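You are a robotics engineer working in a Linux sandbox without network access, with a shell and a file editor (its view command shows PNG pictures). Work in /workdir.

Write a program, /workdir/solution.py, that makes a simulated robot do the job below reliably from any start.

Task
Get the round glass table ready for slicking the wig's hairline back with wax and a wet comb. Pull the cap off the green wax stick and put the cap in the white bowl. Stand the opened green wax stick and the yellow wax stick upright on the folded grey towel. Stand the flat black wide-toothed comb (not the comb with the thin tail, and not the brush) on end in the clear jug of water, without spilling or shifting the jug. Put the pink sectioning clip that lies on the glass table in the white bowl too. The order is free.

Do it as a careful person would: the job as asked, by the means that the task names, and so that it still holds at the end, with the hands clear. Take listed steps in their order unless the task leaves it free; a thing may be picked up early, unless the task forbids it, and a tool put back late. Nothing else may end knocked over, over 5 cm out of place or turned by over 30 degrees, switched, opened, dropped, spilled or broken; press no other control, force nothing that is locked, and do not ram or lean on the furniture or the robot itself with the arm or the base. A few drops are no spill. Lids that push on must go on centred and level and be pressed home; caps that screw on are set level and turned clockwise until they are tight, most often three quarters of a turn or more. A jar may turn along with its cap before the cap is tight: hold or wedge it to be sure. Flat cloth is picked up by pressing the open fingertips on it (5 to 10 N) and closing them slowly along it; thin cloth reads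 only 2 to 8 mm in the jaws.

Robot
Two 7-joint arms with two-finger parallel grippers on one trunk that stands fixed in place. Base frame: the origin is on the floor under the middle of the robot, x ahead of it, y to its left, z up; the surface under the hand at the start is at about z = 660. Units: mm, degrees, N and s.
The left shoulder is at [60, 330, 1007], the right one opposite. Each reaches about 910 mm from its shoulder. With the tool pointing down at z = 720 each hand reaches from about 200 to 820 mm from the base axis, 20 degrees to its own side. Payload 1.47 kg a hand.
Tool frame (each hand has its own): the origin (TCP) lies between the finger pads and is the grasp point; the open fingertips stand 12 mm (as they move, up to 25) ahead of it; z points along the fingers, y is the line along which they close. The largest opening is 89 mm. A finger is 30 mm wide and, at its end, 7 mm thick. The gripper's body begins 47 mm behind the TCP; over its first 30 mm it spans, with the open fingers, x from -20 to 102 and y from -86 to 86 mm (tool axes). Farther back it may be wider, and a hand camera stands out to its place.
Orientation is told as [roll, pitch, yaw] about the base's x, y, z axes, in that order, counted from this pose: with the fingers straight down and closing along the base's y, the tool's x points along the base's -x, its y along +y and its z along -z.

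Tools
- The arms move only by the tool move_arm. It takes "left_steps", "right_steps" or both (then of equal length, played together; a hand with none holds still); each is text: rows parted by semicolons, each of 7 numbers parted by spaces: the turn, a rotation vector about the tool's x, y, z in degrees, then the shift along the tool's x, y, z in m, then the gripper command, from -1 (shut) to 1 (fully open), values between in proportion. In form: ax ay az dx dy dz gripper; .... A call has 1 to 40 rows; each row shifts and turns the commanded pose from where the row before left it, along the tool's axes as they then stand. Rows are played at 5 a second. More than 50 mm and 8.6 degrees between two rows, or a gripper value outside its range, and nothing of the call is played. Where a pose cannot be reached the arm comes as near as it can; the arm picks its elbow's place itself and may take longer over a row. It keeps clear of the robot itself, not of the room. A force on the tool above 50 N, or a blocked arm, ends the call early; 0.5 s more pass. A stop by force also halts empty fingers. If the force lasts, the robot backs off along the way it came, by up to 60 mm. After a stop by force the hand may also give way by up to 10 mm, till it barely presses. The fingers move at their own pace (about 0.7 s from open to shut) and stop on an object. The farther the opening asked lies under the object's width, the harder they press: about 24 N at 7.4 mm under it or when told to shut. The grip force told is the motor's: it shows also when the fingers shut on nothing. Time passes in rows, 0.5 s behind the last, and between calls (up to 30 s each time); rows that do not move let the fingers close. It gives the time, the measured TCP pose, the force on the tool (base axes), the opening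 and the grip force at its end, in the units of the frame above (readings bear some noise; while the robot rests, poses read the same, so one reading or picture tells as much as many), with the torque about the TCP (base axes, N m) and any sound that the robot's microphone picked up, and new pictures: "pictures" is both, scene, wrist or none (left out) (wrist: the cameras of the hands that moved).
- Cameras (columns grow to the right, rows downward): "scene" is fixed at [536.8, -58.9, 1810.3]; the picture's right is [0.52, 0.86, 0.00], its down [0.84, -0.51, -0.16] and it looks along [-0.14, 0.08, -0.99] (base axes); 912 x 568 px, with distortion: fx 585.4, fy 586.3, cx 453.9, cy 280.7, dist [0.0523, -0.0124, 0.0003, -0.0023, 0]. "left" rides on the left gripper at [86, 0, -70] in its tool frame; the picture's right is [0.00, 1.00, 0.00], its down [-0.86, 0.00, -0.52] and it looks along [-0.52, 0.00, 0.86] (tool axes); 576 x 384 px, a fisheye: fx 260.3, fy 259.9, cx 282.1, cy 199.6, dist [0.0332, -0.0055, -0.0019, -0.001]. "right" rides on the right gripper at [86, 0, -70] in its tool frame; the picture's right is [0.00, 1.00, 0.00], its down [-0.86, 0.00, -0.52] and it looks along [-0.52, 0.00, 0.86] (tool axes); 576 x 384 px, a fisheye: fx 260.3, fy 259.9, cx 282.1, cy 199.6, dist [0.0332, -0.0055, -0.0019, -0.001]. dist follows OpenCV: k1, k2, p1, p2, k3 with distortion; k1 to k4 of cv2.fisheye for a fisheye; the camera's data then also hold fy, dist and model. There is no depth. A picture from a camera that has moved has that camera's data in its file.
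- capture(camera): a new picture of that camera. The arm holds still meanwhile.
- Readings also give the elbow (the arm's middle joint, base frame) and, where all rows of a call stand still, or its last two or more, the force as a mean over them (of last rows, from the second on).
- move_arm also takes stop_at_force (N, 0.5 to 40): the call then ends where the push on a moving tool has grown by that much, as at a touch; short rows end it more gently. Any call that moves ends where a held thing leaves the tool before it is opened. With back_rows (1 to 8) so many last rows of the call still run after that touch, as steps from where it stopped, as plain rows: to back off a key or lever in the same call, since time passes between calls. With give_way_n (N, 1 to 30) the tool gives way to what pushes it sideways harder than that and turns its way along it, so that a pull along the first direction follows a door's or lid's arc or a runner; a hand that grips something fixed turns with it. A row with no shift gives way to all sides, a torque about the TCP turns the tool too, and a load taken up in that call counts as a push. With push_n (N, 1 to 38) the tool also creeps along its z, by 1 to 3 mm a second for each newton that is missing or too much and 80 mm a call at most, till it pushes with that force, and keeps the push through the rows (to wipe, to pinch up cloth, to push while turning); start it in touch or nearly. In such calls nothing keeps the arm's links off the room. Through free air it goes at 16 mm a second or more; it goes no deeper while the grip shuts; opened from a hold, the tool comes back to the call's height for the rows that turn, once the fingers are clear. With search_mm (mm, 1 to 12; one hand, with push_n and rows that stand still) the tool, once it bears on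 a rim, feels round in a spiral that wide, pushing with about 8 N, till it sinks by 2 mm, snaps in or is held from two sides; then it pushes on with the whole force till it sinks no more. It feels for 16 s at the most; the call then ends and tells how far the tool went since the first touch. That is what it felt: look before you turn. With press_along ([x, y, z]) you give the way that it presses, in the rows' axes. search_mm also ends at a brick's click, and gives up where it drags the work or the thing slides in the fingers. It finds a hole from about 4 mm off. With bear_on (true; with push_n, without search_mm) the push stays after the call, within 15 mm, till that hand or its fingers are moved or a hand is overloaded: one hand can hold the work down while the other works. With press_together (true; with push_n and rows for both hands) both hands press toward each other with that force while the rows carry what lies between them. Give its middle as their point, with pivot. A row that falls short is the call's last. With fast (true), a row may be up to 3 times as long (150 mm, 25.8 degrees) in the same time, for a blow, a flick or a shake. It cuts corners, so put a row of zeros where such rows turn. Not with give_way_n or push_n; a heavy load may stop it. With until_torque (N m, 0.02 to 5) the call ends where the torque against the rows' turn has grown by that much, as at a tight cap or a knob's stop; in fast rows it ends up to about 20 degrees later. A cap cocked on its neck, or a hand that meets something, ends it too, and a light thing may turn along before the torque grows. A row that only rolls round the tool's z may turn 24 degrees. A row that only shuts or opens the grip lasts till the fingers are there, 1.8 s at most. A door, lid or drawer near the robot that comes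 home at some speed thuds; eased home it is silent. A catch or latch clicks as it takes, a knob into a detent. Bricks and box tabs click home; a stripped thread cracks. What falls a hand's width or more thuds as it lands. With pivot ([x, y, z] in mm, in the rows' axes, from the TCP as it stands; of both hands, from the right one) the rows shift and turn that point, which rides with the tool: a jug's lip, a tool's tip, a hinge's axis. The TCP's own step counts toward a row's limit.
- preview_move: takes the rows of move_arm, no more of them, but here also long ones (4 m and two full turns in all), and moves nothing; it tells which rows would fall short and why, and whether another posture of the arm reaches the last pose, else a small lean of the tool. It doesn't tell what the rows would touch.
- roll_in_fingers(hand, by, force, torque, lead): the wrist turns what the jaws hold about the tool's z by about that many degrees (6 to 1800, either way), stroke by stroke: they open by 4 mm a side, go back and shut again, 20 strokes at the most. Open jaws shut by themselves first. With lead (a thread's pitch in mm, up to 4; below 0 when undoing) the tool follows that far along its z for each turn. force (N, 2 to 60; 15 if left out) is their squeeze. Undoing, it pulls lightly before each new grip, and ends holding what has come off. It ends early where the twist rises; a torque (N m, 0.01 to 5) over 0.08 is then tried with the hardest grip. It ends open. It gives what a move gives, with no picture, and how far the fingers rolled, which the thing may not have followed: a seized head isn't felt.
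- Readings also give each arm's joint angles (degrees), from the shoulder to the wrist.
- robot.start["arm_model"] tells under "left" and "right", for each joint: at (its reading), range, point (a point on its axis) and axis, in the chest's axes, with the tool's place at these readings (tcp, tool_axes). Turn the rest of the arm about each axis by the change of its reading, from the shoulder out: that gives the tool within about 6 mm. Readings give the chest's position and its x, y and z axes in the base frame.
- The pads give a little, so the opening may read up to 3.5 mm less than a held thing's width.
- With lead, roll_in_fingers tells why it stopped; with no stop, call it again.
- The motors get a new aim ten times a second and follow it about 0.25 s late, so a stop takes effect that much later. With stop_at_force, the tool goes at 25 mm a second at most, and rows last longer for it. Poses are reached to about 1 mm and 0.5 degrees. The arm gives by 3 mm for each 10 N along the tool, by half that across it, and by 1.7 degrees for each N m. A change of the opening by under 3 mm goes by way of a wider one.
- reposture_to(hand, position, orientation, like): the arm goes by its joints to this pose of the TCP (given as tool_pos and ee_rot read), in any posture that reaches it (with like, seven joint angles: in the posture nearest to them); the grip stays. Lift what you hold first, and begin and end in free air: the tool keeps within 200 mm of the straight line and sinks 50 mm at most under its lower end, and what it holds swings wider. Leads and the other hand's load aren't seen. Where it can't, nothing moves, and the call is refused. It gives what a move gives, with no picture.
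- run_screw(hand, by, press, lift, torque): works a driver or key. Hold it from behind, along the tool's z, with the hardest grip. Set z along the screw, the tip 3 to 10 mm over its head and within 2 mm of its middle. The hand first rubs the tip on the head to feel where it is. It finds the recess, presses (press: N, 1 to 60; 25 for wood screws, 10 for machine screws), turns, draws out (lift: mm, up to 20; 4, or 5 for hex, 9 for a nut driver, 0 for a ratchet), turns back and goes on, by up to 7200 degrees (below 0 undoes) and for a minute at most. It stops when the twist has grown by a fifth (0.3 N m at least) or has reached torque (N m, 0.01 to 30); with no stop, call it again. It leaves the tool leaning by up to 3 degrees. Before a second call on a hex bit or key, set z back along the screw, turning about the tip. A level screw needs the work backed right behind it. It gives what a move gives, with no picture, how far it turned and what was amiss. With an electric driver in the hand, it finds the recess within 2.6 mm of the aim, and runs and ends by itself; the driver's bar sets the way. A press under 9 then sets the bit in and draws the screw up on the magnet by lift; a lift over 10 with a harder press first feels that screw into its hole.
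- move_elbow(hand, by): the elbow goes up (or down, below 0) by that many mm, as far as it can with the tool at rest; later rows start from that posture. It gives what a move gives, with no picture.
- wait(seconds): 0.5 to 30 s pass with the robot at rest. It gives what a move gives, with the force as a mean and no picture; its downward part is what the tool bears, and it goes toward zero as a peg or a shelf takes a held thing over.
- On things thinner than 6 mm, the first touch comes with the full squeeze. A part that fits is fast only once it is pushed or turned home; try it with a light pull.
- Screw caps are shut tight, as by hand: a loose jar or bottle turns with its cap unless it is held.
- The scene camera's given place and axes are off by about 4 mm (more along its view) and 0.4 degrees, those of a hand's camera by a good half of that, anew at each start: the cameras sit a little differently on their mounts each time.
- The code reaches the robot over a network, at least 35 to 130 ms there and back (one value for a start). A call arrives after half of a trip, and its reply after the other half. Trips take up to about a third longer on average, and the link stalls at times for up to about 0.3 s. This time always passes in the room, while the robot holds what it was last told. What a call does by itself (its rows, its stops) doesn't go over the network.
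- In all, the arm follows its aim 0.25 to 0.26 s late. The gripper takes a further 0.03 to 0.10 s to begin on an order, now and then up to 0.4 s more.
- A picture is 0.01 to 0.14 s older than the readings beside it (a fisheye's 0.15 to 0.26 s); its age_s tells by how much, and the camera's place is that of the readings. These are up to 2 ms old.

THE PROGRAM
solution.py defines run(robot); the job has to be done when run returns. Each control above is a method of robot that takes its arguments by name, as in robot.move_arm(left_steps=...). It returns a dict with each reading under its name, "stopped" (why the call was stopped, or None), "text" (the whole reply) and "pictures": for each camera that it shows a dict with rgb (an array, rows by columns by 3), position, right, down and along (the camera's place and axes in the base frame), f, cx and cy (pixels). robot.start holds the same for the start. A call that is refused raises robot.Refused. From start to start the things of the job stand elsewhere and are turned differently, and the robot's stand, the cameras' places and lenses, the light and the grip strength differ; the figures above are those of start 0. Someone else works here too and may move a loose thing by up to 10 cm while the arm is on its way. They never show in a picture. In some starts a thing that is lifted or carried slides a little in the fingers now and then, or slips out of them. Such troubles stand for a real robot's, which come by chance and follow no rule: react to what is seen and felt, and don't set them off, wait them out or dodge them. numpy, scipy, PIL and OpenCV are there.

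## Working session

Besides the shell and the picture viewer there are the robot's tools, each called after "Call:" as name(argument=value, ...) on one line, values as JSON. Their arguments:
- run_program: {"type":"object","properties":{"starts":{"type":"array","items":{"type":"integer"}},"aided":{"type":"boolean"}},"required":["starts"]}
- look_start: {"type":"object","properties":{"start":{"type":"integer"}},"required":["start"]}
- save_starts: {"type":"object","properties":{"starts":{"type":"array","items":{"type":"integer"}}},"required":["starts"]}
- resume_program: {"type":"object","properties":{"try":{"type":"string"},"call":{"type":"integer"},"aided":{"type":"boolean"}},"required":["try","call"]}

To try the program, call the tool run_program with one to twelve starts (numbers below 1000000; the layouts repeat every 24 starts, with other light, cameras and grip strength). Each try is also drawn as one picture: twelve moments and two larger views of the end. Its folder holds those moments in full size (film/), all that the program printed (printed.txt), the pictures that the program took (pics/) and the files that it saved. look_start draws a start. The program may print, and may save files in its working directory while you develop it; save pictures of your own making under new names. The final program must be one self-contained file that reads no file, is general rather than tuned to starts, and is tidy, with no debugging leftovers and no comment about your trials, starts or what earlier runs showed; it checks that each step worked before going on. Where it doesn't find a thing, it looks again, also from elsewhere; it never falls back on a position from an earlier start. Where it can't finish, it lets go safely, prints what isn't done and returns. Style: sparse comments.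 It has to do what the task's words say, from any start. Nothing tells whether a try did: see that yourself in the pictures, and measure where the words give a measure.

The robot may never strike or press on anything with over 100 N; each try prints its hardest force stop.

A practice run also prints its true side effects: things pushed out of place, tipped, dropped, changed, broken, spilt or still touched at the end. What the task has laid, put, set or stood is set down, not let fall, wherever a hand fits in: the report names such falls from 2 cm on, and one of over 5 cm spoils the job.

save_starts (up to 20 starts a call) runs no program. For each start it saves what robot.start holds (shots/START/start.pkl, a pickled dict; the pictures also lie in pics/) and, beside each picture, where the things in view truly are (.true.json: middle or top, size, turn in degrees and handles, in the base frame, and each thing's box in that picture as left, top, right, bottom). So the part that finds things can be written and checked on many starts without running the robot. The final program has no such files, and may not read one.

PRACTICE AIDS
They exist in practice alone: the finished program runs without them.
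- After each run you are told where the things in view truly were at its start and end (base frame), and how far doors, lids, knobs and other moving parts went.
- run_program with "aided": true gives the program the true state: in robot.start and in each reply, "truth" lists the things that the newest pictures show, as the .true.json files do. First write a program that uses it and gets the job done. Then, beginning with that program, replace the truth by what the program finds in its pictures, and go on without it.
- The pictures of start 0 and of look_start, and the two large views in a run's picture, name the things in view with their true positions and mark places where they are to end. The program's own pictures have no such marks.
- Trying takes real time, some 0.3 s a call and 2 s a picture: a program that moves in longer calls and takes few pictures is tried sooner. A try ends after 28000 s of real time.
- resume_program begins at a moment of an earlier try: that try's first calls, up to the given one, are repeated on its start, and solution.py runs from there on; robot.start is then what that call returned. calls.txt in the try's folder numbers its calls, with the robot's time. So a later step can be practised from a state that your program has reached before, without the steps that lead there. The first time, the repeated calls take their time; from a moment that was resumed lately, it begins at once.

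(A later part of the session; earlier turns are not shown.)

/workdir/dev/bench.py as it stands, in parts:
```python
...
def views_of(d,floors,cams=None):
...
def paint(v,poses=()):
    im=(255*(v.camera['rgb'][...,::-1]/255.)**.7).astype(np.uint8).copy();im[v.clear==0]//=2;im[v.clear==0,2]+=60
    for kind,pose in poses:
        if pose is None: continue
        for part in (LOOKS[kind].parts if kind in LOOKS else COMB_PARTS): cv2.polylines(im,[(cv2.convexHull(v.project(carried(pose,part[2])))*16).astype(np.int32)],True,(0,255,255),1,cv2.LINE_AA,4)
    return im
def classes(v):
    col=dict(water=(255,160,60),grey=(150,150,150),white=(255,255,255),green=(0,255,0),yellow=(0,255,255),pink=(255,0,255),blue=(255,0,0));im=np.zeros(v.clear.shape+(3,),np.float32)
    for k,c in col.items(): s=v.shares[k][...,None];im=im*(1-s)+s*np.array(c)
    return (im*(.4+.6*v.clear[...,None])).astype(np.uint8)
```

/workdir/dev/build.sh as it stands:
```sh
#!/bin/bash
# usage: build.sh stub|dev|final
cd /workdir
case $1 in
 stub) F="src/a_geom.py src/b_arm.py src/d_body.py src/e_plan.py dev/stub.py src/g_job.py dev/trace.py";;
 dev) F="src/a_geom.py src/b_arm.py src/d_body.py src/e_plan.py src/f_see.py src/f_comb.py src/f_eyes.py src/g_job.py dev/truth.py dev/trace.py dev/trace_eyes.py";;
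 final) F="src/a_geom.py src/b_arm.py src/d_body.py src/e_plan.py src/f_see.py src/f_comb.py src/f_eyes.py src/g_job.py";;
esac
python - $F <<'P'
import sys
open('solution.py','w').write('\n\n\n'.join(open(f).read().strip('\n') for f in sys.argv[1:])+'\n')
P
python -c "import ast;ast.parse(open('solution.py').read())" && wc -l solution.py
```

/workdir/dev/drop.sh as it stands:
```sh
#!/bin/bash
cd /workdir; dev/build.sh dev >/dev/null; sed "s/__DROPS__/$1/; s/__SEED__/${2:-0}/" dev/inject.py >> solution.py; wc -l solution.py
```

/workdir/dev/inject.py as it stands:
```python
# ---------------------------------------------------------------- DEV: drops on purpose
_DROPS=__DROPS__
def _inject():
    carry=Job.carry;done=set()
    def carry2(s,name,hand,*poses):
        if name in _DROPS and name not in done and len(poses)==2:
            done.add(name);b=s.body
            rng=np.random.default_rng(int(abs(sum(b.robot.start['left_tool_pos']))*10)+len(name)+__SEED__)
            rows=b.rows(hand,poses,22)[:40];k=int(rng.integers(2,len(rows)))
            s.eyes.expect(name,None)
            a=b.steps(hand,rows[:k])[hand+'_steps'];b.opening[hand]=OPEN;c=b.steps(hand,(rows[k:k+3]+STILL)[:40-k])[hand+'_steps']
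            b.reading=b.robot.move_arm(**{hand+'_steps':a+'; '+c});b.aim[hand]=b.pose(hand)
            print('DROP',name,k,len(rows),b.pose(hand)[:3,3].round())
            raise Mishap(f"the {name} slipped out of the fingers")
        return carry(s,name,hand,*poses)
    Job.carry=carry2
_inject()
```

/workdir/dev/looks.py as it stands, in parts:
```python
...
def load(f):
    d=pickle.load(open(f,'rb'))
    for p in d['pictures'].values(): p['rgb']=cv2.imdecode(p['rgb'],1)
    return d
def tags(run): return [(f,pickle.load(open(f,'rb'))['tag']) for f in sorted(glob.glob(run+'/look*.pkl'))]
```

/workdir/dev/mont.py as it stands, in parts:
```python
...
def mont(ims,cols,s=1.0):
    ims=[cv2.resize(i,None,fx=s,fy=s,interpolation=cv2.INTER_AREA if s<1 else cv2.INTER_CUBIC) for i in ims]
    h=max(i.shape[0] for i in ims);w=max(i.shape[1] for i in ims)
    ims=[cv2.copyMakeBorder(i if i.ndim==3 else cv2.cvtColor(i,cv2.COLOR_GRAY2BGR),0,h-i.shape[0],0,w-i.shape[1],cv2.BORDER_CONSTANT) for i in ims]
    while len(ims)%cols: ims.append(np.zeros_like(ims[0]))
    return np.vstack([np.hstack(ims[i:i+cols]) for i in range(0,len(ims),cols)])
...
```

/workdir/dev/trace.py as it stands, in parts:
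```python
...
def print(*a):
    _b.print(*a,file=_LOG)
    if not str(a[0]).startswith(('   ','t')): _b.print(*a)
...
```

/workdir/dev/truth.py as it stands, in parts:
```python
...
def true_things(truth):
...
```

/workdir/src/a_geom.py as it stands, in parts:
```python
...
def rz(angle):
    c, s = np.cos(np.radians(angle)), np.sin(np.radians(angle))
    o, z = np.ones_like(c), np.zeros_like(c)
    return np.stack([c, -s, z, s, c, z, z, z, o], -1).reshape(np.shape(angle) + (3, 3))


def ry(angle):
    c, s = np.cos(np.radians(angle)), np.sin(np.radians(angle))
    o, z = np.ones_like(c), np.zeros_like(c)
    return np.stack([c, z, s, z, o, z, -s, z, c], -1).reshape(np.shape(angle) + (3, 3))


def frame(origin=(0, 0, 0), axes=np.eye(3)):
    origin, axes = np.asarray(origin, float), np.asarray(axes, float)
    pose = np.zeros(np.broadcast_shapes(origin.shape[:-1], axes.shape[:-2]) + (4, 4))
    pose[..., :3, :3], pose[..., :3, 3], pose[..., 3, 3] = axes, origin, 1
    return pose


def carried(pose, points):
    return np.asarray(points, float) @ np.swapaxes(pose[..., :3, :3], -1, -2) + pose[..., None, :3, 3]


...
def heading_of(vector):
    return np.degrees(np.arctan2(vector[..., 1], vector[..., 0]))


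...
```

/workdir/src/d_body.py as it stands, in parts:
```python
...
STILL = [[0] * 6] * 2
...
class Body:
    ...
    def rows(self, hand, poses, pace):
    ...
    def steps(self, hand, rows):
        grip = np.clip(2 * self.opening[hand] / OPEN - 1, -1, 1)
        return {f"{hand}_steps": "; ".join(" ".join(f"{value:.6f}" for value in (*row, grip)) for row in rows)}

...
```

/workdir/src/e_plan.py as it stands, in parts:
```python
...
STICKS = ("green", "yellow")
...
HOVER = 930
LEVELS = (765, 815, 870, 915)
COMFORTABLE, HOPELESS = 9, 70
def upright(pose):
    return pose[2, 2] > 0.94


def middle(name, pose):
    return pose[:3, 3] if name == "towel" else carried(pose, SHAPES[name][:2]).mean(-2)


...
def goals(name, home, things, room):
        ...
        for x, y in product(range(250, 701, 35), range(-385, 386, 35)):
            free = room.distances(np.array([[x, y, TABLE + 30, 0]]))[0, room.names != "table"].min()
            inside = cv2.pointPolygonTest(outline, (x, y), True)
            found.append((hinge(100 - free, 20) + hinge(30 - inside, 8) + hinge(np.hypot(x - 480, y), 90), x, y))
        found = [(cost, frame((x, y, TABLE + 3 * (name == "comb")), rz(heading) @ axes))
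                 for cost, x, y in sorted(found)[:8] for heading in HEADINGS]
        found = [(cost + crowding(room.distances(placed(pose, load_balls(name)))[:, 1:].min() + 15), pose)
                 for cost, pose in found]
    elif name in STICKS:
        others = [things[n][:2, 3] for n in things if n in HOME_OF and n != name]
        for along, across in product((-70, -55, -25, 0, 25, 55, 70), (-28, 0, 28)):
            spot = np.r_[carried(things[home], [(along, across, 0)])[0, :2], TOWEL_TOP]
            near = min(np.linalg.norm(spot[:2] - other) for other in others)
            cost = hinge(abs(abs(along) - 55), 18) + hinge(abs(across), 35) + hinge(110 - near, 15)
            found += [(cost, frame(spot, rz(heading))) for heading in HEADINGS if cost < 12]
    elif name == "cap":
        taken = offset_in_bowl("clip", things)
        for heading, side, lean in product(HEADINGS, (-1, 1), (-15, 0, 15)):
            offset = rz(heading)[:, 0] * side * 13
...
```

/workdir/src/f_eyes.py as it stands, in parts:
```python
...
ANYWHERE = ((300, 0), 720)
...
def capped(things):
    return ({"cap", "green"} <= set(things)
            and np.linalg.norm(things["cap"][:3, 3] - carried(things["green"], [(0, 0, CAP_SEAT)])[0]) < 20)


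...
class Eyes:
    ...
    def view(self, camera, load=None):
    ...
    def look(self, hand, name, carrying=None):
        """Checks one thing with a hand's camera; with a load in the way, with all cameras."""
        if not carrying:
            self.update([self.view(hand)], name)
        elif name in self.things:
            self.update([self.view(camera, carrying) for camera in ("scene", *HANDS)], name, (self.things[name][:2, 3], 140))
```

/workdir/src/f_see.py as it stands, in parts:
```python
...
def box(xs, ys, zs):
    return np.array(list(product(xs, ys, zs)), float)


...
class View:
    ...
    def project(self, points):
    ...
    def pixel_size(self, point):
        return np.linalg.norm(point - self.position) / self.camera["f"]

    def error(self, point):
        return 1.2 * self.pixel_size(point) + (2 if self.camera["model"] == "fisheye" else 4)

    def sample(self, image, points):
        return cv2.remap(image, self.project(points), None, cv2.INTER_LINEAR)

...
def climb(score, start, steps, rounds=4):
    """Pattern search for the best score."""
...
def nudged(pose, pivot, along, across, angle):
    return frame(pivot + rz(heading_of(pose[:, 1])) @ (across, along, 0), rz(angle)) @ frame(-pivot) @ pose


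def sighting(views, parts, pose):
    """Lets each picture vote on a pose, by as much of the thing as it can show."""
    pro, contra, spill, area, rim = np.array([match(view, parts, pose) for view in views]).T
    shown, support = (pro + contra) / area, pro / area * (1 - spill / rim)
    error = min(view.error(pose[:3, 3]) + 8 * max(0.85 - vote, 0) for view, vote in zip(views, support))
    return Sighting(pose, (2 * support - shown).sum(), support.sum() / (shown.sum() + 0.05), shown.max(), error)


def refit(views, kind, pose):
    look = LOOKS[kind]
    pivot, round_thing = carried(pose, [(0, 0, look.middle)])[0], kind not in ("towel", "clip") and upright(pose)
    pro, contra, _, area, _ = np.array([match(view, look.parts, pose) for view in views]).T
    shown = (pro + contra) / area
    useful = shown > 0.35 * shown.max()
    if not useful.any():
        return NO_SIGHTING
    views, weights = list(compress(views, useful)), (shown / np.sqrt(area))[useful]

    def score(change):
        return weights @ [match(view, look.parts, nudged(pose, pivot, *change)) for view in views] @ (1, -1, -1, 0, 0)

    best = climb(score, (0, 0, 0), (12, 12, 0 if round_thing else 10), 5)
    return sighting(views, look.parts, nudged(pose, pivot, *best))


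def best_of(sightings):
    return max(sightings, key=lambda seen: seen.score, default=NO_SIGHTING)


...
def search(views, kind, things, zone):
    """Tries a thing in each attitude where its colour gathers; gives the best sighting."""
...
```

Call:
run_program(starts=[55,56,57,58], aided=true)

```text
start 55: the program ran to its end; ended at 386 s after 237 calls; force stops 0; side effects: none; picture: runs/013_start55/film.png
truly, at the start (base frame, mm): green hair wax stick middle [510.0, -100.0, 718.0], turned 90.0 degrees; tint bowl middle [323.0, -127.0, 689.0], turned 85.0 degrees; folded hand towel middle [454.0, 216.0, 687.0], turned -169.0 degrees; yellow hair wax stick middle [727.0, -177.0, 718.0], turned 68.0 degrees; wide-tooth comb middle [222.0, 167.0, 663.0], turned 71.0 degrees; water jug middle [668.0, -4.0, 717.0], turned 129.0 degrees; sectioning clip middle [555.0, -239.0, 665.0], turned 172.0 degrees; wax stick cap middle [510.0, -100.0, 766.0], turned 90.0 degrees; foam mousse pump middle [351.0, 450.0, 821.0], slid to -0.0 (shut 0.0, open 13.0); pink clip jaw middle [556.0, -239.0, 672.0], turned to -0.0 degrees (shut 0.0, open 28.0); green wax stick twist base middle [510.0, -100.0, 666.0], turned to -0.0 degrees (shut 0.0, open 540.0); yellow stick wax middle [727.0, -177.0, 760.0], slid to 8.0 (shut 0.0, open 8.0); foam mousse bottle middle [350.0, 450.0, 733.0], turned 90.0 degrees
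truly, at the end (base frame, mm): green hair wax stick middle [504.0, 254.0, 774.0], turned 87.0 degrees; tint bowl middle [321.0, -128.0, 689.0], turned 89.0 degrees; folded hand towel middle [454.0, 216.0, 687.0], turned -169.0 degrees; yellow hair wax stick middle [400.0, 204.0, 774.0], turned 159.0 degrees; wide-tooth comb middle [694.0, 6.0, 756.0], turned -136.0 degrees; water jug middle [668.0, -4.0, 717.0], turned 129.0 degrees; sectioning clip middle [306.0, -115.0, 696.0], turned -167.0 degrees; foam mousse pump middle [351.0, 450.0, 821.0], slid to -0.0 (shut 0.0, open 13.0); yellow stick wax middle [400.0, 204.0, 815.0], slid to 8.0 (shut 0.0, open 8.0); foam mousse bottle middle [350.0, 450.0, 733.0], turned 90.0 degrees; yellow wax stick twist base middle [400.0, 204.0, 721.0], turned to 540.0 degrees (shut 0.0, open 540.0); green wax stick twist base middle [504.0, 254.0, 721.0], turned to -0.0 degrees (shut 0.0, open 540.0)
truly, parts that move: foam mousse pump slides from 0 (shut) to 13 (open) mm: -0 at the start, -0 to -0 on the way, -0 at the end; pink clip jaw turns from 0 (shut) to 28 (open) degrees: -0 at the start, -0 to -0 on the way, -0 at the end; green wax stick twist base turns from 0 (shut) to 540 (open) degrees: -0 at the start, -0 to 0.1 on the way, -0 at the end; yellow stick wax slides from 0 (shut) to 8 (open) mm: 8 at the start, 8 to 8 on the way, 8 at the end; yellow wax stick twist base turns from 0 (shut) to 540 (open) degrees: 540 at the start, 540 to 540 on the way, 540 at the end
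DROP green 4 20 [509. -54. 846.]
Looking again: the green slipped out of the fingers.
DROP yellow 22 31 [486. 105. 894.]
Looking again: the yellow slipped out of the fingers.
Looking again: something is in the way to the comb.
Done.

start 56: the program ran to its end; ended at 398 s after 261 calls; force stops 0; side effects: none; picture: runs/013_start56/film.png
truly, at the start (base frame, mm): green hair wax stick middle [361.0, -361.0, 718.0], turned 45.0 degrees; tint bowl middle [226.0, -301.0, 689.0], turned -40.0 degrees; folded hand towel middle [488.0, -127.0, 687.0], turned 131.0 degrees; yellow hair wax stick middle [459.0, -569.0, 718.0], turned 23.0 degrees; wide-tooth comb middle [223.0, -29.0, 663.0], turned 51.0 degrees; water jug middle [715.0, -395.0, 717.0], turned 178.0 degrees; sectioning clip middle [530.0, -465.0, 665.0], turned 23.0 degrees; wax stick cap middle [361.0, -361.0, 766.0], turned 45.0 degrees; green wax stick twist base middle [361.0, -361.0, 666.0], turned to -0.0 degrees (shut 0.0, open 540.0); yellow stick wax middle [459.0, -569.0, 760.0], slid to 8.0 (shut 0.0, open 8.0); foam mousse pump middle [637.0, 140.0, 821.0], slid to -0.0 (shut 0.0, open 13.0); pink clip jaw middle [530.0, -465.0, 672.0], turned to -0.0 degrees (shut 0.0, open 28.0); foam mousse bottle middle [636.0, 141.0, 733.0], turned 45.0 degrees; yellow wax stick twist base middle [459.0, -569.0, 666.0], turned to 540.0 degrees (shut 0.0, open 540.0)
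truly, at the end (base frame, mm): green hair wax stick middle [523.0, -172.0, 774.0], turned 76.0 degrees; tint bowl middle [232.0, -287.0, 689.0], turned -49.0 degrees; folded hand towel middle [488.0, -127.0, 687.0], turned 131.0 degrees; yellow hair wax stick middle [428.0, -103.0, 774.0], turned -87.0 degrees; wide-tooth comb middle [709.0, -417.0, 756.0], turned 53.0 degrees; water jug middle [715.0, -395.0, 717.0], turned 178.0 degrees; sectioning clip middle [212.0, -288.0, 695.0], turned 60.0 degrees; yellow stick wax middle [428.0, -103.0, 815.0], slid to 8.0 (shut 0.0, open 8.0); pink clip jaw middle [214.0, -286.0, 701.0], turned to -0.0 degrees (shut 0.0, open 28.0); wax stick cap middle [248.0, -289.0, 681.0], turned -17.0 degrees; foam mousse pump middle [637.0, 140.0, 821.0], slid to -0.0 (shut 0.0, open 13.0); green wax stick twist base middle [523.0, -172.0, 721.0], turned to 0.9 degrees (shut 0.0, open 540.0)
truly, parts that move: green wax stick twist base turns from 0 (shut) to 540 (open) degrees: -0 at the start, -0 to 0.9 on the way, 0.9 at the end; yellow stick wax slides from 0 (shut) to 8 (open) mm: 8 at the start, 8 to 8 on the way, 8 at the end; foam mousse pump slides from 0 (shut) to 13 (open) mm: -0 at the start, -0 to -0 on the way, -0 at the end; pink clip jaw turns from 0 (shut) to 28 (open) degrees: -0 at the start, -0 to -0 on the way, -0 at the end; yellow wax stick twist base turns from 0 (shut) to 540 (open) degrees: 540 at the start, 538.7 to 540 on the way, 538.7 at the end
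DROP green 3 19 [ 370. -339.  844.]
Looking again: the green slipped out of the fingers.
DROP yellow 16 27 [ 455. -263.  846.]
Looking again: the yellow slipped out of the fingers.
Looking again: the clip has moved.
Looking again: the comb has moved.
Done.

start 57: the program ran to its end; ended at 378 s after 230 calls; force stops 0; side effects: none; picture: runs/013_start57/film.png
truly, at the start (base frame, mm): green hair wax stick middle [610.0, -150.0, 718.0], turned 90.0 degrees; tint bowl middle [469.0, -186.0, 689.0], turned 144.0 degrees; folded hand towel middle [515.0, 177.0, 687.0], turned 84.0 degrees; yellow hair wax stick middle [828.0, -227.0, 718.0], turned 68.0 degrees; wide-tooth comb middle [286.0, 83.0, 663.0], turned 132.0 degrees; water jug middle [700.0, 234.0, 717.0], turned -68.0 degrees; sectioning clip middle [655.0, -211.0, 665.0], turned 15.0 degrees; wax stick cap middle [610.0, -150.0, 766.0], turned 90.0 degrees; foam mousse pump middle [451.0, 400.0, 821.0], slid to -0.0 (shut 0.0, open 13.0); green wax stick twist base middle [610.0, -150.0, 666.0], turned to -0.0 degrees (shut 0.0, open 540.0); pink clip jaw middle [655.0, -211.0, 672.0], turned to -0.0 degrees (shut 0.0, open 28.0); foam mousse bottle middle [450.0, 400.0, 733.0], turned 90.0 degrees
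truly, at the end (base frame, mm): green hair wax stick middle [511.0, 126.0, 774.0], turned 85.0 degrees; tint bowl middle [467.0, -187.0, 689.0], turned 144.0 degrees; folded hand towel middle [515.0, 177.0, 687.0], turned 84.0 degrees; yellow hair wax stick middle [549.0, 234.0, 774.0], turned 158.0 degrees; wide-tooth comb middle [689.0, 270.0, 756.0], turned -76.0 degrees; water jug middle [700.0, 234.0, 717.0], turned -68.0 degrees; sectioning clip middle [482.0, -198.0, 695.0], turned -161.0 degrees; foam mousse pump middle [451.0, 400.0, 821.0], slid to -0.0 (shut 0.0, open 13.0); yellow stick wax middle [549.0, 234.0, 815.0], slid to 8.0 (shut 0.0, open 8.0); foam mousse bottle middle [450.0, 400.0, 733.0], turned 90.0 degrees; yellow wax stick twist base middle [549.0, 234.0, 721.0], turned to 540.0 degrees (shut 0.0, open 540.0); pink clip jaw middle [479.0, -198.0, 701.0], turned to -0.0 degrees (shut 0.0, open 28.0)
truly, parts that move: foam mousse pump slides from 0 (shut) to 13 (open) mm: -0 at the start, -0 to -0 on the way, -0 at the end; green wax stick twist base turns from 0 (shut) to 540 (open) degrees: -0 at the start, -0 to 0.6 on the way, 0.6 at the end; pink clip jaw turns from 0 (shut) to 28 (open) degrees: -0 at the start, -0 to -0 on the way, -0 at the end; yellow stick wax slides from 0 (shut) to 8 (open) mm: 8 at the start, 8 to 8 on the way, 8 at the end; yellow wax stick twist base turns from 0 (shut) to 540 (open) degrees: 540 at the start, 539.9 to 540 on the way, 540 at the end
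DROP green 3 25 [ 605. -132.  846.]
Looking again: the green slipped out of the fingers.
DROP yellow 19 31 [624.  85. 845.]
Looking again: the yellow slipped out of the fingers.
Looking again: the fingers missed the clip.
Done.

start 58: the program ran to its end; ended at 315 s after 182 calls; force stops 0; side effects: green hair wax stick was let fall 5 cm into its place; picture: runs/013_start58/film.png
truly, at the start (base frame, mm): green hair wax stick middle [467.0, -113.0, 718.0], turned 45.0 degrees; tint bowl middle [317.0, -29.0, 689.0], turned 47.0 degrees; folded hand towel middle [627.0, 148.0, 687.0], turned 66.0 degrees; yellow hair wax stick middle [565.0, -322.0, 718.0], turned 23.0 degrees; wide-tooth comb middle [418.0, 299.0, 663.0], turned -62.0 degrees; water jug middle [764.0, -60.0, 717.0], turned -167.0 degrees; sectioning clip middle [536.0, -44.0, 665.0], turned 131.0 degrees; yellow stick wax middle [565.0, -322.0, 760.0], slid to 8.0 (shut 0.0, open 8.0); wax stick cap middle [467.0, -113.0, 766.0], turned 45.0 degrees; yellow wax stick twist base middle [565.0, -322.0, 666.0], turned to 540.0 degrees (shut 0.0, open 540.0); green wax stick twist base middle [467.0, -113.0, 666.0], turned to -0.0 degrees (shut 0.0, open 540.0); tail comb middle [714.0, -311.0, 662.0], turned 70.0 degrees; pink clip jaw middle [537.0, -44.0, 672.0], turned to -0.0 degrees (shut 0.0, open 28.0)
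truly, at the end (base frame, mm): green hair wax stick middle [622.0, 161.0, 774.0], turned 26.0 degrees; tint bowl middle [318.0, -30.0, 689.0], turned 47.0 degrees; folded hand towel middle [627.0, 148.0, 687.0], turned 66.0 degrees; yellow hair wax stick middle [625.0, 76.0, 774.0], turned 133.0 degrees; wide-tooth comb middle [803.0, -62.0, 754.0], turned 170.0 degrees; water jug middle [764.0, -60.0, 717.0], turned -167.0 degrees; sectioning clip middle [299.0, -40.0, 696.0], turned 158.0 degrees
truly, parts that move: yellow stick wax slides from 0 (shut) to 8 (open) mm: 8 at the start, 8 to 8 on the way, 8 at the end; yellow wax stick twist base turns from 0 (shut) to 540 (open) degrees: 540 at the start, 540 to 540 on the way, 540 at the end; green wax stick twist base turns from 0 (shut) to 540 (open) degrees: -0 at the start, -0 to 0.4 on the way, 0.4 at the end; pink clip jaw turns from 0 (shut) to 28 (open) degrees: -0 at the start, -0 to -0 on the way, -0 at the end; foam mousse pump slides from 0 (shut) to 13 (open) mm: -0 at the start, -0 to -0 on the way, -0 at the end
DROP green 19 22 [650. 206. 844.]
Looking again: the green slipped out of the fingers.
DROP yellow 21 24 [626.  76. 848.]
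Looking again: the yellow slipped out of the fingers.
Done.
```

```bash
cd /workdir; for s in 55 56 57 58; do echo == $s; grep -A12 '^DROP' runs/013_start$s/log.txt | grep -E 'DROP|green:|yellow:|STEP' | cut -c1-170; done; echo; grep -B14 -A12 'missed the clip' runs/013_start57/log.txt | cut -c1-170
```

```text
== 55
DROP green 4 20 [509. -54. 846.]
      yellow: yellow q0.81 s0.83 v1.5 e6.2 -> at [ 729. -179.  660.] ERR 3
      green: ANY green q0.86 s0.82 v1.8 e6.3 -> at [489. -12. 683.]
t117 STEP green left cost 1.9 towel
DROP yellow 22 31 [486. 105. 894.]
      yellow: ANY yellow q0.83 s0.80 v1.7 e6.5 -> at [520.  66. 660.] ERR 2
      green: green q0.81 s0.81 v1.5 e6.4 -> at [506. 253. 715.] ERR 2
t192 STEP yellow right cost 0.0 towel
== 56
DROP green 3 19 [ 370. -339.  844.]
      yellow: yellow q0.72 s0.82 v1.1 e6.1 -> kept ERR 9
      green: ANY green q0.87 s0.83 v1.3 e5.4 -> at [ 365. -366.  660.] ERR 5
t119 STEP green left cost 0.0 towel
DROP yellow 16 27 [ 455. -263.  846.]
      yellow: ANY yellow q0.73 s0.84 v1.2 e6.6 -> at [ 459. -318.  660.] ERR 6
      green: green q0.78 s0.81 v1.4 e5.9 -> at [ 526. -176.  715.] ERR 5
t189 STEP yellow right cost 0.8 towel
== 57
DROP green 3 25 [ 605. -132.  846.]
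      yellow: yellow q0.70 s0.83 v1.0 e6.6 -> kept ERR 3
      green: ANY green q0.88 s0.83 v1.9 e6.2 -> at [ 612. -147.  660.] ERR 4
t119 STEP green left cost 0.0 towel
DROP yellow 19 31 [624.  85. 845.]
      yellow: ANY yellow q0.76 s0.83 v1.4 e6.7 -> at [654.  49. 660.] ERR 4
      green: green q0.78 s0.80 v1.4 e6.8 -> at [510. 130. 715.] ERR 4
t200 STEP yellow left cost 0.8 towel
== 58
DROP green 19 22 [650. 206. 844.]
      yellow: yellow q0.71 s0.80 v1.1 e7.6 -> kept ERR 5
      green: ANY green q0.80 s0.80 v1.5 e6.0 -> at [625. 166. 715.] ERR 5
t126 STEP yellow right cost 3.6 towel
DROP yellow 21 24 [626.  76. 848.]
      yellow: ANY yellow q0.70 s0.84 v0.8 e6.5 -> at [608. -28. 683.]
      green: green q0.81 s0.80 v1.5 e5.9 -> at [626. 166. 715.] ERR 6
t161 STEP clip right cost 3.8 bowl

      bottle: bottle q0.67 s0.89 v0.9 e6.5 -> kept ERR 4
      yellow: yellow q0.74 s0.84 v1.1 e6.0 -> at [549. 237. 715.] ERR 3
      green: green q0.78 s0.79 v1.4 e6.8 -> at [510. 130. 715.] ERR 4
      cap: cap q0.91 s0.93 v1.8 e4.7 -> at [ 473. -164.  670.]
      clip: clip q0.84 s0.95 v2.0 e5.5 -> kept ERR 3
      comb: comb q0.73 s1.00 v3.6 e6.9 -> kept ERR 4
t241 STEP clip right cost 0.3 bowl
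   look24 right clip - t253 cpu50 shift [8. 5. 0.]
      clip: clip q0.80 s0.99 v0.7 e3.8 -> at [ 653. -212.  660.] ERR 2
   look25 right clip - t256 cpu50 shift [8. 5. 0.]
      clip: clip q0.77 s0.99 v0.6 e3.3 -> at [ 653. -212.  660.] ERR 2
   look26 right clip - t258 cpu50 shift [8. 5. 0.]
      clip: clip q0.00 s0.00 v0.0 e10.5 -> kept ERR 95
   t262 r [ 678. -206.  684.] gap 41.7 touch 
Looking again: the fingers missed the clip.
   look27 survey t275 cpu51 shift [8. 5. 0.]
      towel: towel q0.80 s0.77 v1.3 e7.8 -> kept ERR 4
      bowl: bowl q0.76 s0.80 v1.2 e6.9 -> kept ERR 4
      jug: jug q0.90 s1.00 v2.5 e4.9 -> kept ERR 3
      bottle: bottle q0.68 s0.87 v0.9 e6.7 -> kept ERR 4
      yellow: yellow q0.73 s0.84 v1.1 e6.1 -> kept ERR 3
      green: green q0.77 s0.79 v1.3 e6.8 -> kept ERR 4
      cap: cap q0.91 s0.92 v1.8 e4.7 -> kept
      clip: clip q0.00 s1.00 v-3.0 e11.8 ANY clip q0.84 s0.96 v2.0 e5.5 -> at [ 736. -257.  660.] ERR 2
      comb: comb q0.73 s1.00 v3.7 e6.9 -> kept ERR 4
t275 STEP clip right cost 0.3 bowl
   look28 right clip - t286 cpu54 shift [8. 5. 0.]
```

```bash
cd /workdir && grep -v '^      ' runs/013_start56/log.txt | grep -v look | cut -c1-170; grep 'bowl:' runs/013_start56/log.txt | cut -c1-150
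```

```text
t4 STEP cap left cost 1.7 bowl
   t52 l [ 366. -356.  822.] gap 48.4  ['heard: pop']
   t77 l [ 236. -295.  698.] gap 48.4 touch 
t89 STEP green left cost 0.0 towel
DROP green 3 19 [ 370. -339.  844.]
Looking again: the green slipped out of the fingers.
t119 STEP green left cost 0.0 towel
   t152 l [ 522. -171.  795.] gap 45.8 touch 
t161 STEP yellow right cost 0.3 towel
DROP yellow 16 27 [ 455. -263.  846.]
Looking again: the yellow slipped out of the fingers.
t189 STEP yellow right cost 0.8 towel
   t218 r [ 428. -103.  797.] gap 45.8 touch 
t227 STEP clip right cost 3.3 bowl
Looking again: the clip has moved.
t246 STEP clip right cost 5.5 bowl
   t264 r [ 574. -433.  686.] gap 41.9 touch 
   t279 r [ 199. -306.  736.] gap 13.1 touch 
t296 STEP comb left cost 12.7 slide
   t314 l [236. -45. 688.] gap 66.6 touch 
t325 STEP comb right cost 3.2 jug
Looking again: the comb has moved.
t345 STEP comb right cost 10.2 jug
   t363 r [248. -66. 683.] gap 49.9 touch 
   t387 r [ 678. -431.  805.] gap 23.0 touch 
Done.
      bowl: ANY bowl q0.83 s0.99 v1.1 e6.6 -> at [ 233. -305.  660.] ERR 8
      bowl: bowl q0.85 s0.99 v1.2 e6.6 -> at [ 227. -306.  660.] ERR 5
      bowl: bowl q0.91 s0.92 v0.8 e3.0 -> at [ 229. -298.  660.] ERR 4
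      bowl: bowl q0.79 s0.75 v0.7 e8.4 -> kept ERR 4
      bowl: bowl q0.79 s0.75 v0.7 e8.4 -> kept ERR 4
      bowl: bowl q0.79 s0.75 v0.7 e8.4 -> kept ERR 4
      bowl: bowl q0.78 s0.75 v0.7 e8.4 -> kept ERR 4
      bowl: bowl q0.77 s0.75 v0.5 e8.4 -> kept ERR 4
      bowl: bowl q0.78 s0.75 v0.7 e8.4 -> kept ERR 4
      bowl: bowl q0.74 s0.21 v0.3 e8.7 -> kept ERR 4
      bowl: bowl q0.72 s0.57 v0.5 e9.5 -> kept ERR 11
      bowl: bowl q0.72 s0.57 v0.5 e9.4 -> kept ERR 11
      bowl: bowl q0.71 s0.57 v0.4 e9.7 -> kept ERR 11
      bowl: bowl q0.69 s0.57 v0.4 e9.7 -> kept ERR 11
```

```bash
cd /workdir && python - <<'P'
s=open('src/f_see.py').read()
s=s.replace('''    best = climb(score, (0, 0, 0), (12, 12, 0 if round_thing else 10), 5)
    return sighting(views, look.parts, nudged(pose, pivot, *best))
''','''    best = climb(score, (0, 0, 0), (12, 12, 0 if round_thing else 10), 5)
    fitted = sighting(views, look.parts, nudged(pose, pivot, *best))
    return fitted if fitted.quality > 0.25 else sighting(views, look.parts, pose)
''')
open('src/f_see.py','w').write(s)
s=open('src/e_plan.py').read()
s=s.replace("LEVELS = (765, 815","LEVELS = (760, 815")
open('src/e_plan.py','w').write(s)
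P
cat dev/looks.py; grep -E 'look|STEP' runs/013_start55/log.txt | sed -n 7,16p | cut -c1-100;  grep -E 'look|STEP' runs/013_start58/log.txt | tail -22| cut -c1-100
```

```text
import pickle,glob,cv2,numpy as np
def load(f):
    d=pickle.load(open(f,'rb'))
    for p in d['pictures'].values(): p['rgb']=cv2.imdecode(p['rgb'],1)
    return d
def tags(run): return [(f,pickle.load(open(f,'rb'))['tag']) for f in sorted(glob.glob(run+'/look*.pkl'))]
   look05 survey t89 cpu15 shift [3. 6. 0.]
t89 STEP green right cost 0.0 towel
   look06 right green - t99 cpu19 shift [3. 6. 0.]
   look07 right green - t101 cpu19 shift [3. 6. 0.]
   look08 right green - t103 cpu19 shift [3. 6. 0.]
   look09 survey t117 cpu21 shift [3. 6. 0.]
t117 STEP green left cost 1.9 towel
   look10 left green - t128 cpu27 shift [3. 6. 0.]
   look11 left green - t131 cpu27 shift [3. 6. 0.]
   look12 left green - t133 cpu27 shift [3. 6. 0.]
   look10 right yellow - t140 cpu31 shift [4. 2. 0.]
   look11 right yellow - t142 cpu32 shift [4. 2. 0.]
   look12 right yellow - t144 cpu32 shift [4. 2. 0.]
   look13 survey t161 cpu33 shift [4. 2. 0.]
t161 STEP clip right cost 3.8 bowl
   look14 right clip - t178 cpu42 shift [4. 2. 0.]
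   look15 right clip - t180 cpu42 shift [4. 2. 0.]
   look16 right clip - t182 cpu42 shift [4. 2. 0.]
   look17 right bowl clip t196 cpu43 shift [4. 2. 0.]
   look18 survey t214 cpu43 shift [4. 2. 0.]
t214 STEP yellow left cost 4.2 towel
   look19 left yellow - t225 cpu46 shift [4. 2. 0.]
   look20 left yellow - t228 cpu46 shift [4. 2. 0.]
   look21 left yellow - t230 cpu47 shift [4. 2. 0.]
   look22 left towel yellow t244 cpu48 shift [4. 2. 0.]
   look23 survey t260 cpu48 shift [4. 2. 0.]
t260 STEP comb left cost 0.9 jug
   look24 left comb - t271 cpu53 shift [4. 2. 0.]
   look25 left comb - t273 cpu53 shift [4. 2. 0.]
   look26 left comb - t275 cpu53 shift [4. 2. 0.]
   look27 left jug comb t292 cpu53 shift [4. 2. 0.]
   look28 survey t314 cpu54 shift [4. 2. 0.]
```

```bash
cd /workdir && cat > dev/b_lying.py <<'P'
exec(open('dev/bench.py').read())
ims=[]
for run,kind,ls in [('013_start55','green',(9,10,11,12)),('013_start58','yellow',(18,19,20,21))]:
    run='runs/'+run;fl={};d0=load(run+'/look00.pkl');views_of(d0,fl);K=true_things(d0['truth'].values());pose=None
    for l in ls:
        d=load(run+'/look%02d.pkl'%l);vs=views_of(d,fl)
        s=search(vs,kind,K,ANYWHERE) if pose is None else refit(vs,kind,pose)
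        pose=s.pose;flip=pose@frame((0,0,101),ry(180));f=refit(vs,kind,flip)
        t=[t for k,t in d['truth'].items() if kind in k]
        print(run,l,'%.2f %.2f | flipped %.2f %.2f'%(s.score,s.quality,f.score,f.quality),middle(kind,pose).round(),[(x['name'][-8:],x['centre']) for x in t])
        v=min(vs,key=lambda v:v.error(pose[:3,3]));c=v.project(middle(kind,pose)[None])[0];h=int(85/v.pixel_size(pose[:3,3]))
        for im in (paint(v),classes(v)): ims.append(cv2.resize(cv2.getRectSubPix(im,(2*h,2*h),tuple(map(float,c))),(260,260),interpolation=cv2.INTER_CUBIC))
cv2.imwrite('out/m.png',mont(ims,4,1))
P
python dev/b_lying.py
```

```text
runs/013_start55 9 1.46 0.79 | flipped 1.40 0.78 [440.  23. 683.] [('ax stick', [443.0, 26.0, 683.0])]
runs/013_start55 10 0.71 0.89 | flipped 0.72 0.89 [442.  28. 683.] [('ax stick', [443.0, 26.0, 683.0]), ('ist base', [483.0, -8.0, 683.0])]
runs/013_start55 11 0.74 0.90 | flipped 0.74 0.90 [441.  29. 683.] [('ax stick', [443.0, 26.0, 683.0]), ('ist base', [483.0, -8.0, 683.0])]
runs/013_start55 12 0.73 0.89 | flipped 0.72 0.89 [441.  28. 683.] [('ax stick', [443.0, 26.0, 683.0]), ('ist base', [483.0, -8.0, 683.0])]
runs/013_start58 18 0.78 0.69 | flipped 0.68 0.66 [565. -71. 683.] [('ax stick', [563.0, -75.0, 683.0])]
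runs/013_start58 19 0.46 0.74 | flipped 0.45 0.74 [568. -69. 683.] [('ax stick', [563.0, -75.0, 683.0]), ('tick wax', [535.0, -105.0, 683.0]), ('ist base', [599.0, -36.0, 683.0])]
runs/013_start58 20 0.66 0.84 | flipped 0.65 0.84 [566. -71. 683.] [('ax stick', [563.0, -75.0, 683.0]), ('tick wax', [535.0, -105.0, 683.0]), ('ist base', [599.0, -36.0, 683.0])]
runs/013_start58 21 0.67 0.85 | flipped 0.65 0.83 [565. -73. 683.] [('ax stick', [563.0, -75.0, 683.0]), ('tick wax', [535.0, -105.0, 683.0]), ('ist base', [599.0, -36.0, 683.0])]
```

View /workdir/out/m.png

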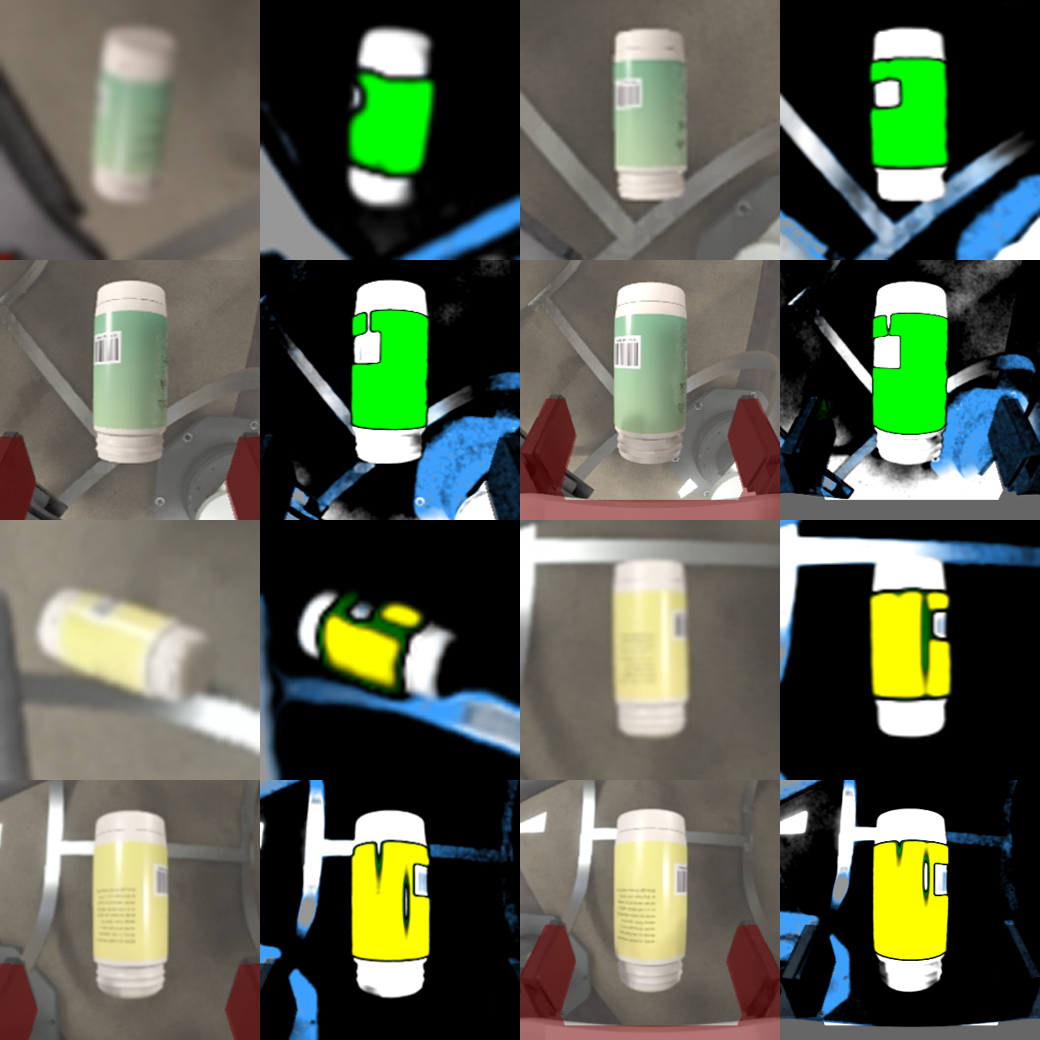

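```bash
cd /workdir && cat > dev/b_grad.py <<'P'
exec(open('dev/bench.py').read())
def shade(v,pose):
    eye=np.linalg.inv(pose)@np.r_[v.position,1]
    ring=rz(heading_of(eye)+np.arange(-50,51,10))[:,:,0]*22.5
    pts=carried(pose,(ring[None]+np.arange(22,80,3)[:,None,None]*np.array([0,0,1.])).reshape(-1,3)).reshape(20,-1,3)
    L=v.sample(v.layers,pts)
    if L[...,3].mean()<.9: return None
    return np.median(L[-7:,:,:3].mean(0)-L[:7,:,:3].mean(0),0),np.median(L[...,:3],(0,1)),np.degrees(np.arctan2(eye[2]-50,np.hypot(*eye[:2])))
out=collections.defaultdict(list)
for run in sorted(glob.glob('runs/01[0-3]_*')):
    fl={};ts=tags(run)
    if not ts: continue
    for f,t in ts:
        if fl and not ('green -' in t or 'yellow -' in t or (run[5:8]=='013' and t=='survey')): continue
        d=load(f);vs=views_of(d,fl);K=true_things(d['truth'].values())
        for n in STICKS:
            if n in K and (n in t or t=='survey'):
                for v in vs:
                    s=refit([v],n,K[n])
                    if s.quality<.6: continue
                    r=shade(v,s.pose)
                    if r is None or r[2]>55: continue
                    out[n,'up' if upright(K[n]) else 'lying',t=='survey'].append(np.r_[r[0],r[1]])
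np.set_printoptions(precision=3,suppress=True,linewidth=150)
for k,a in sorted(out.items()):
    a=np.array(a);print(k,len(a));print(np.percentile(a,[0,5,50,95,100],axis=0))
P
python dev/b_grad.py
```

```text
('green', 'lying', False) 3
[[-0.061 -0.331 -0.176  0.598  0.26   0.719]
 [-0.046 -0.328 -0.172  0.602  0.26   0.719]
 [ 0.088 -0.305 -0.134  0.64   0.261  0.719]
 [ 0.096 -0.292 -0.11   0.678  0.269  0.741]
 [ 0.096 -0.291 -0.107  0.682  0.27   0.744]]
('green', 'up', False) 24
[[ 0.037 -0.344 -0.274 -0.521  0.128  0.642]
 [ 0.064 -0.329 -0.26  -0.502  0.135  0.651]
 [ 0.152 -0.286 -0.179 -0.233  0.253  0.731]
 [ 0.24  -0.006  0.06   0.059  0.352  0.782]
 [ 0.244  0.002  0.363  0.597  0.354  0.787]]
('green', 'up', True) 87
[[ 0.027 -0.35  -0.368 -0.375  0.116  0.598]
 [ 0.06  -0.336 -0.28  -0.284  0.147  0.62 ]
 [ 0.129 -0.26  -0.125  0.088  0.298  0.686]
 [ 0.217 -0.189  0.284  0.785  0.413  0.763]
 [ 0.241 -0.107  0.295  0.836  0.434  0.785]]
('yellow', 'lying', False) 3
[[-0.144 -0.236 -0.092  0.767 -0.899  0.642]
 [-0.136 -0.221 -0.085  0.769 -0.896  0.645]
 [-0.061 -0.084 -0.02   0.79  -0.869  0.672]
 [-0.047 -0.008  0.049  0.8   -0.831  0.687]
 [-0.046  0.     0.057  0.801 -0.827  0.689]]
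('yellow', 'up', True) 63
[[-0.301 -0.833 -0.277 -0.132 -1.014  0.287]
 [-0.167 -0.756 -0.209 -0.016 -0.946  0.372]
 [ 0.032 -0.048 -0.051  0.47  -0.827  0.659]
 [ 0.091  0.176  0.505  0.884 -0.396  0.728]
 [ 0.152  0.245  0.578  0.992 -0.248  0.744]]
```

```bash
cd /workdir && cat > dev/b_rib.py <<'P'
exec(open('dev/bench.py').read())
ims=[]
def strip(v,pose):
    eye=np.linalg.inv(pose)@np.r_[v.position,1]
    ring=rz(heading_of(eye)+np.arange(-80,81,2))[:,:,0]*21.5
    pts=carried(pose,(ring[None]+np.arange(116,-12,-.5)[:,None,None]*np.array([0,0,1.])).reshape(-1,3)).reshape(256,-1,3)
    return v.sample(v.camera['rgb'][...,::-1].copy(),pts)
for run,kind,ls in [('013_start55','green',(9,10,11,12)),('013_start58','yellow',(18,19,20,21))]:
    run='runs/'+run;fl={};d0=load(run+'/look00.pkl');views_of(d0,fl);K=true_things(d0['truth'].values());pose=None
    for l in ls:
        d=load(run+'/look%02d.pkl'%l);vs=views_of(d,fl)
        s=search(vs,kind,K,ANYWHERE) if pose is None else refit(vs,kind,pose)
        pose=s.pose;v=min(vs,key=lambda v:v.error(pose[:3,3]));ims.append(strip(v,pose))
for run in sorted(glob.glob('runs/01[0-3]_*')):
    fl={};ts=tags(run);got=set()
    for f,t in ts:
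        if fl and not ('green -' in t or 'yellow -' in t): continue
        d=load(f);vs=views_of(d,fl);K=true_things(d['truth'].values())
        for n in STICKS:
            if n in K and n in t and n not in got and not(n=='green' and capped(K)):
                v=vs[0];eye=np.linalg.inv(K[n])@np.r_[v.position,1];el=np.degrees(np.arctan2(eye[2]-50,np.hypot(*eye[:2])))
                s=refit([v],n,K[n])
                if s.quality>.6 and el<62: ims.append(strip(v,s.pose));got.add(n)
print(len(ims))
cv2.imwrite('out/m.png',mont([cv2.resize(i,(100,300)) for i in ims[:24]],12,1))
P
python dev/b_rib.py
```

```text
10
```

View /workdir/out/m.png

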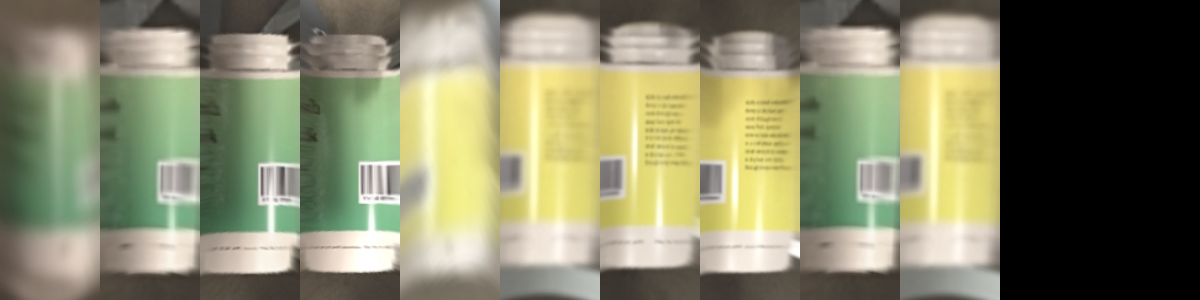

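```bash
cd /workdir && python - <<'P'
s=open('src/f_see.py').read()
s=s.replace('''def best_of(sightings):''','''def ribs(view, stick):
    """How ribbed a stick's neck looks; its other end is smooth."""
    eye = np.linalg.inv(stick) @ np.r_[view.position, 1]
    ring = 20.5 * rz(heading_of(eye) + np.arange(-55, 56, 5))[:, :, 0]
    neck = view.sample(view.layers, carried(stick, ring + box([0], [0], np.arange(88, 100))[:, None]))
    return np.abs(np.diff(neck[..., 0], axis=0)).mean() if neck[..., 3].min() > 0.9 else np.nan


def best_of(sightings):''')
open('src/f_see.py','w').write(s)
s=open('dev/inject.py').read()
s=s.replace("            a=b.steps(hand,rows[:k])","""            if name in STICKS:
                k=min(k,28);rows=rows[:k]+[[0,(7 if b.aim[hand][2,2]<-.8 else -7)*np.sign(b.aim[hand][2,0]+.01),0,0,0,0]]*5+STILL;k+=7
            a=b.steps(hand,rows[:k])""")
open('dev/inject.py','w').write(s)
P
python - <<'P'
s=open('/workdir/dev/b_lying.py').read()
s=s.replace("""print(run,l,'%.2f %.2f | flipped %.2f %.2f'%(s.score,s.quality,f.score,f.quality),middle(kind,pose).round(),[(x['name'][-8:],x['centre']) for x in t])""","""v=min(vs,key=lambda v:v.error(pose[:3,3]));print(run,l,'%.2f | %.2f  ribs %.3f %.3f px %.2f'%(s.score,f.score,ribs(v,pose),ribs(v,flip),v.pixel_size(pose[:3,3])))""")
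open('/workdir/dev/b_lying.py','w').write(s)
P
python dev/b_lying.py; dev/drop.sh "('green','yellow')" 1
```

```text
runs/013_start55 9 1.46 | 1.40  ribs 0.008 0.008 px 2.51
runs/013_start55 10 0.71 | 0.72  ribs 0.019 0.015 px 1.37
runs/013_start55 11 0.74 | 0.74  ribs 0.026 0.030 px 0.71
runs/013_start55 12 0.73 | 0.72  ribs 0.039 0.025 px 0.56
runs/013_start58 18 0.78 | 0.68  ribs 0.010 0.011 px 2.57
runs/013_start58 19 0.46 | 0.45  ribs 0.021 0.031 px 1.36
runs/013_start58 20 0.66 | 0.65  ribs 0.060 0.034 px 0.70
runs/013_start58 21 0.67 | 0.65  ribs 0.037 0.022 px 0.56
1654 solution.py
```

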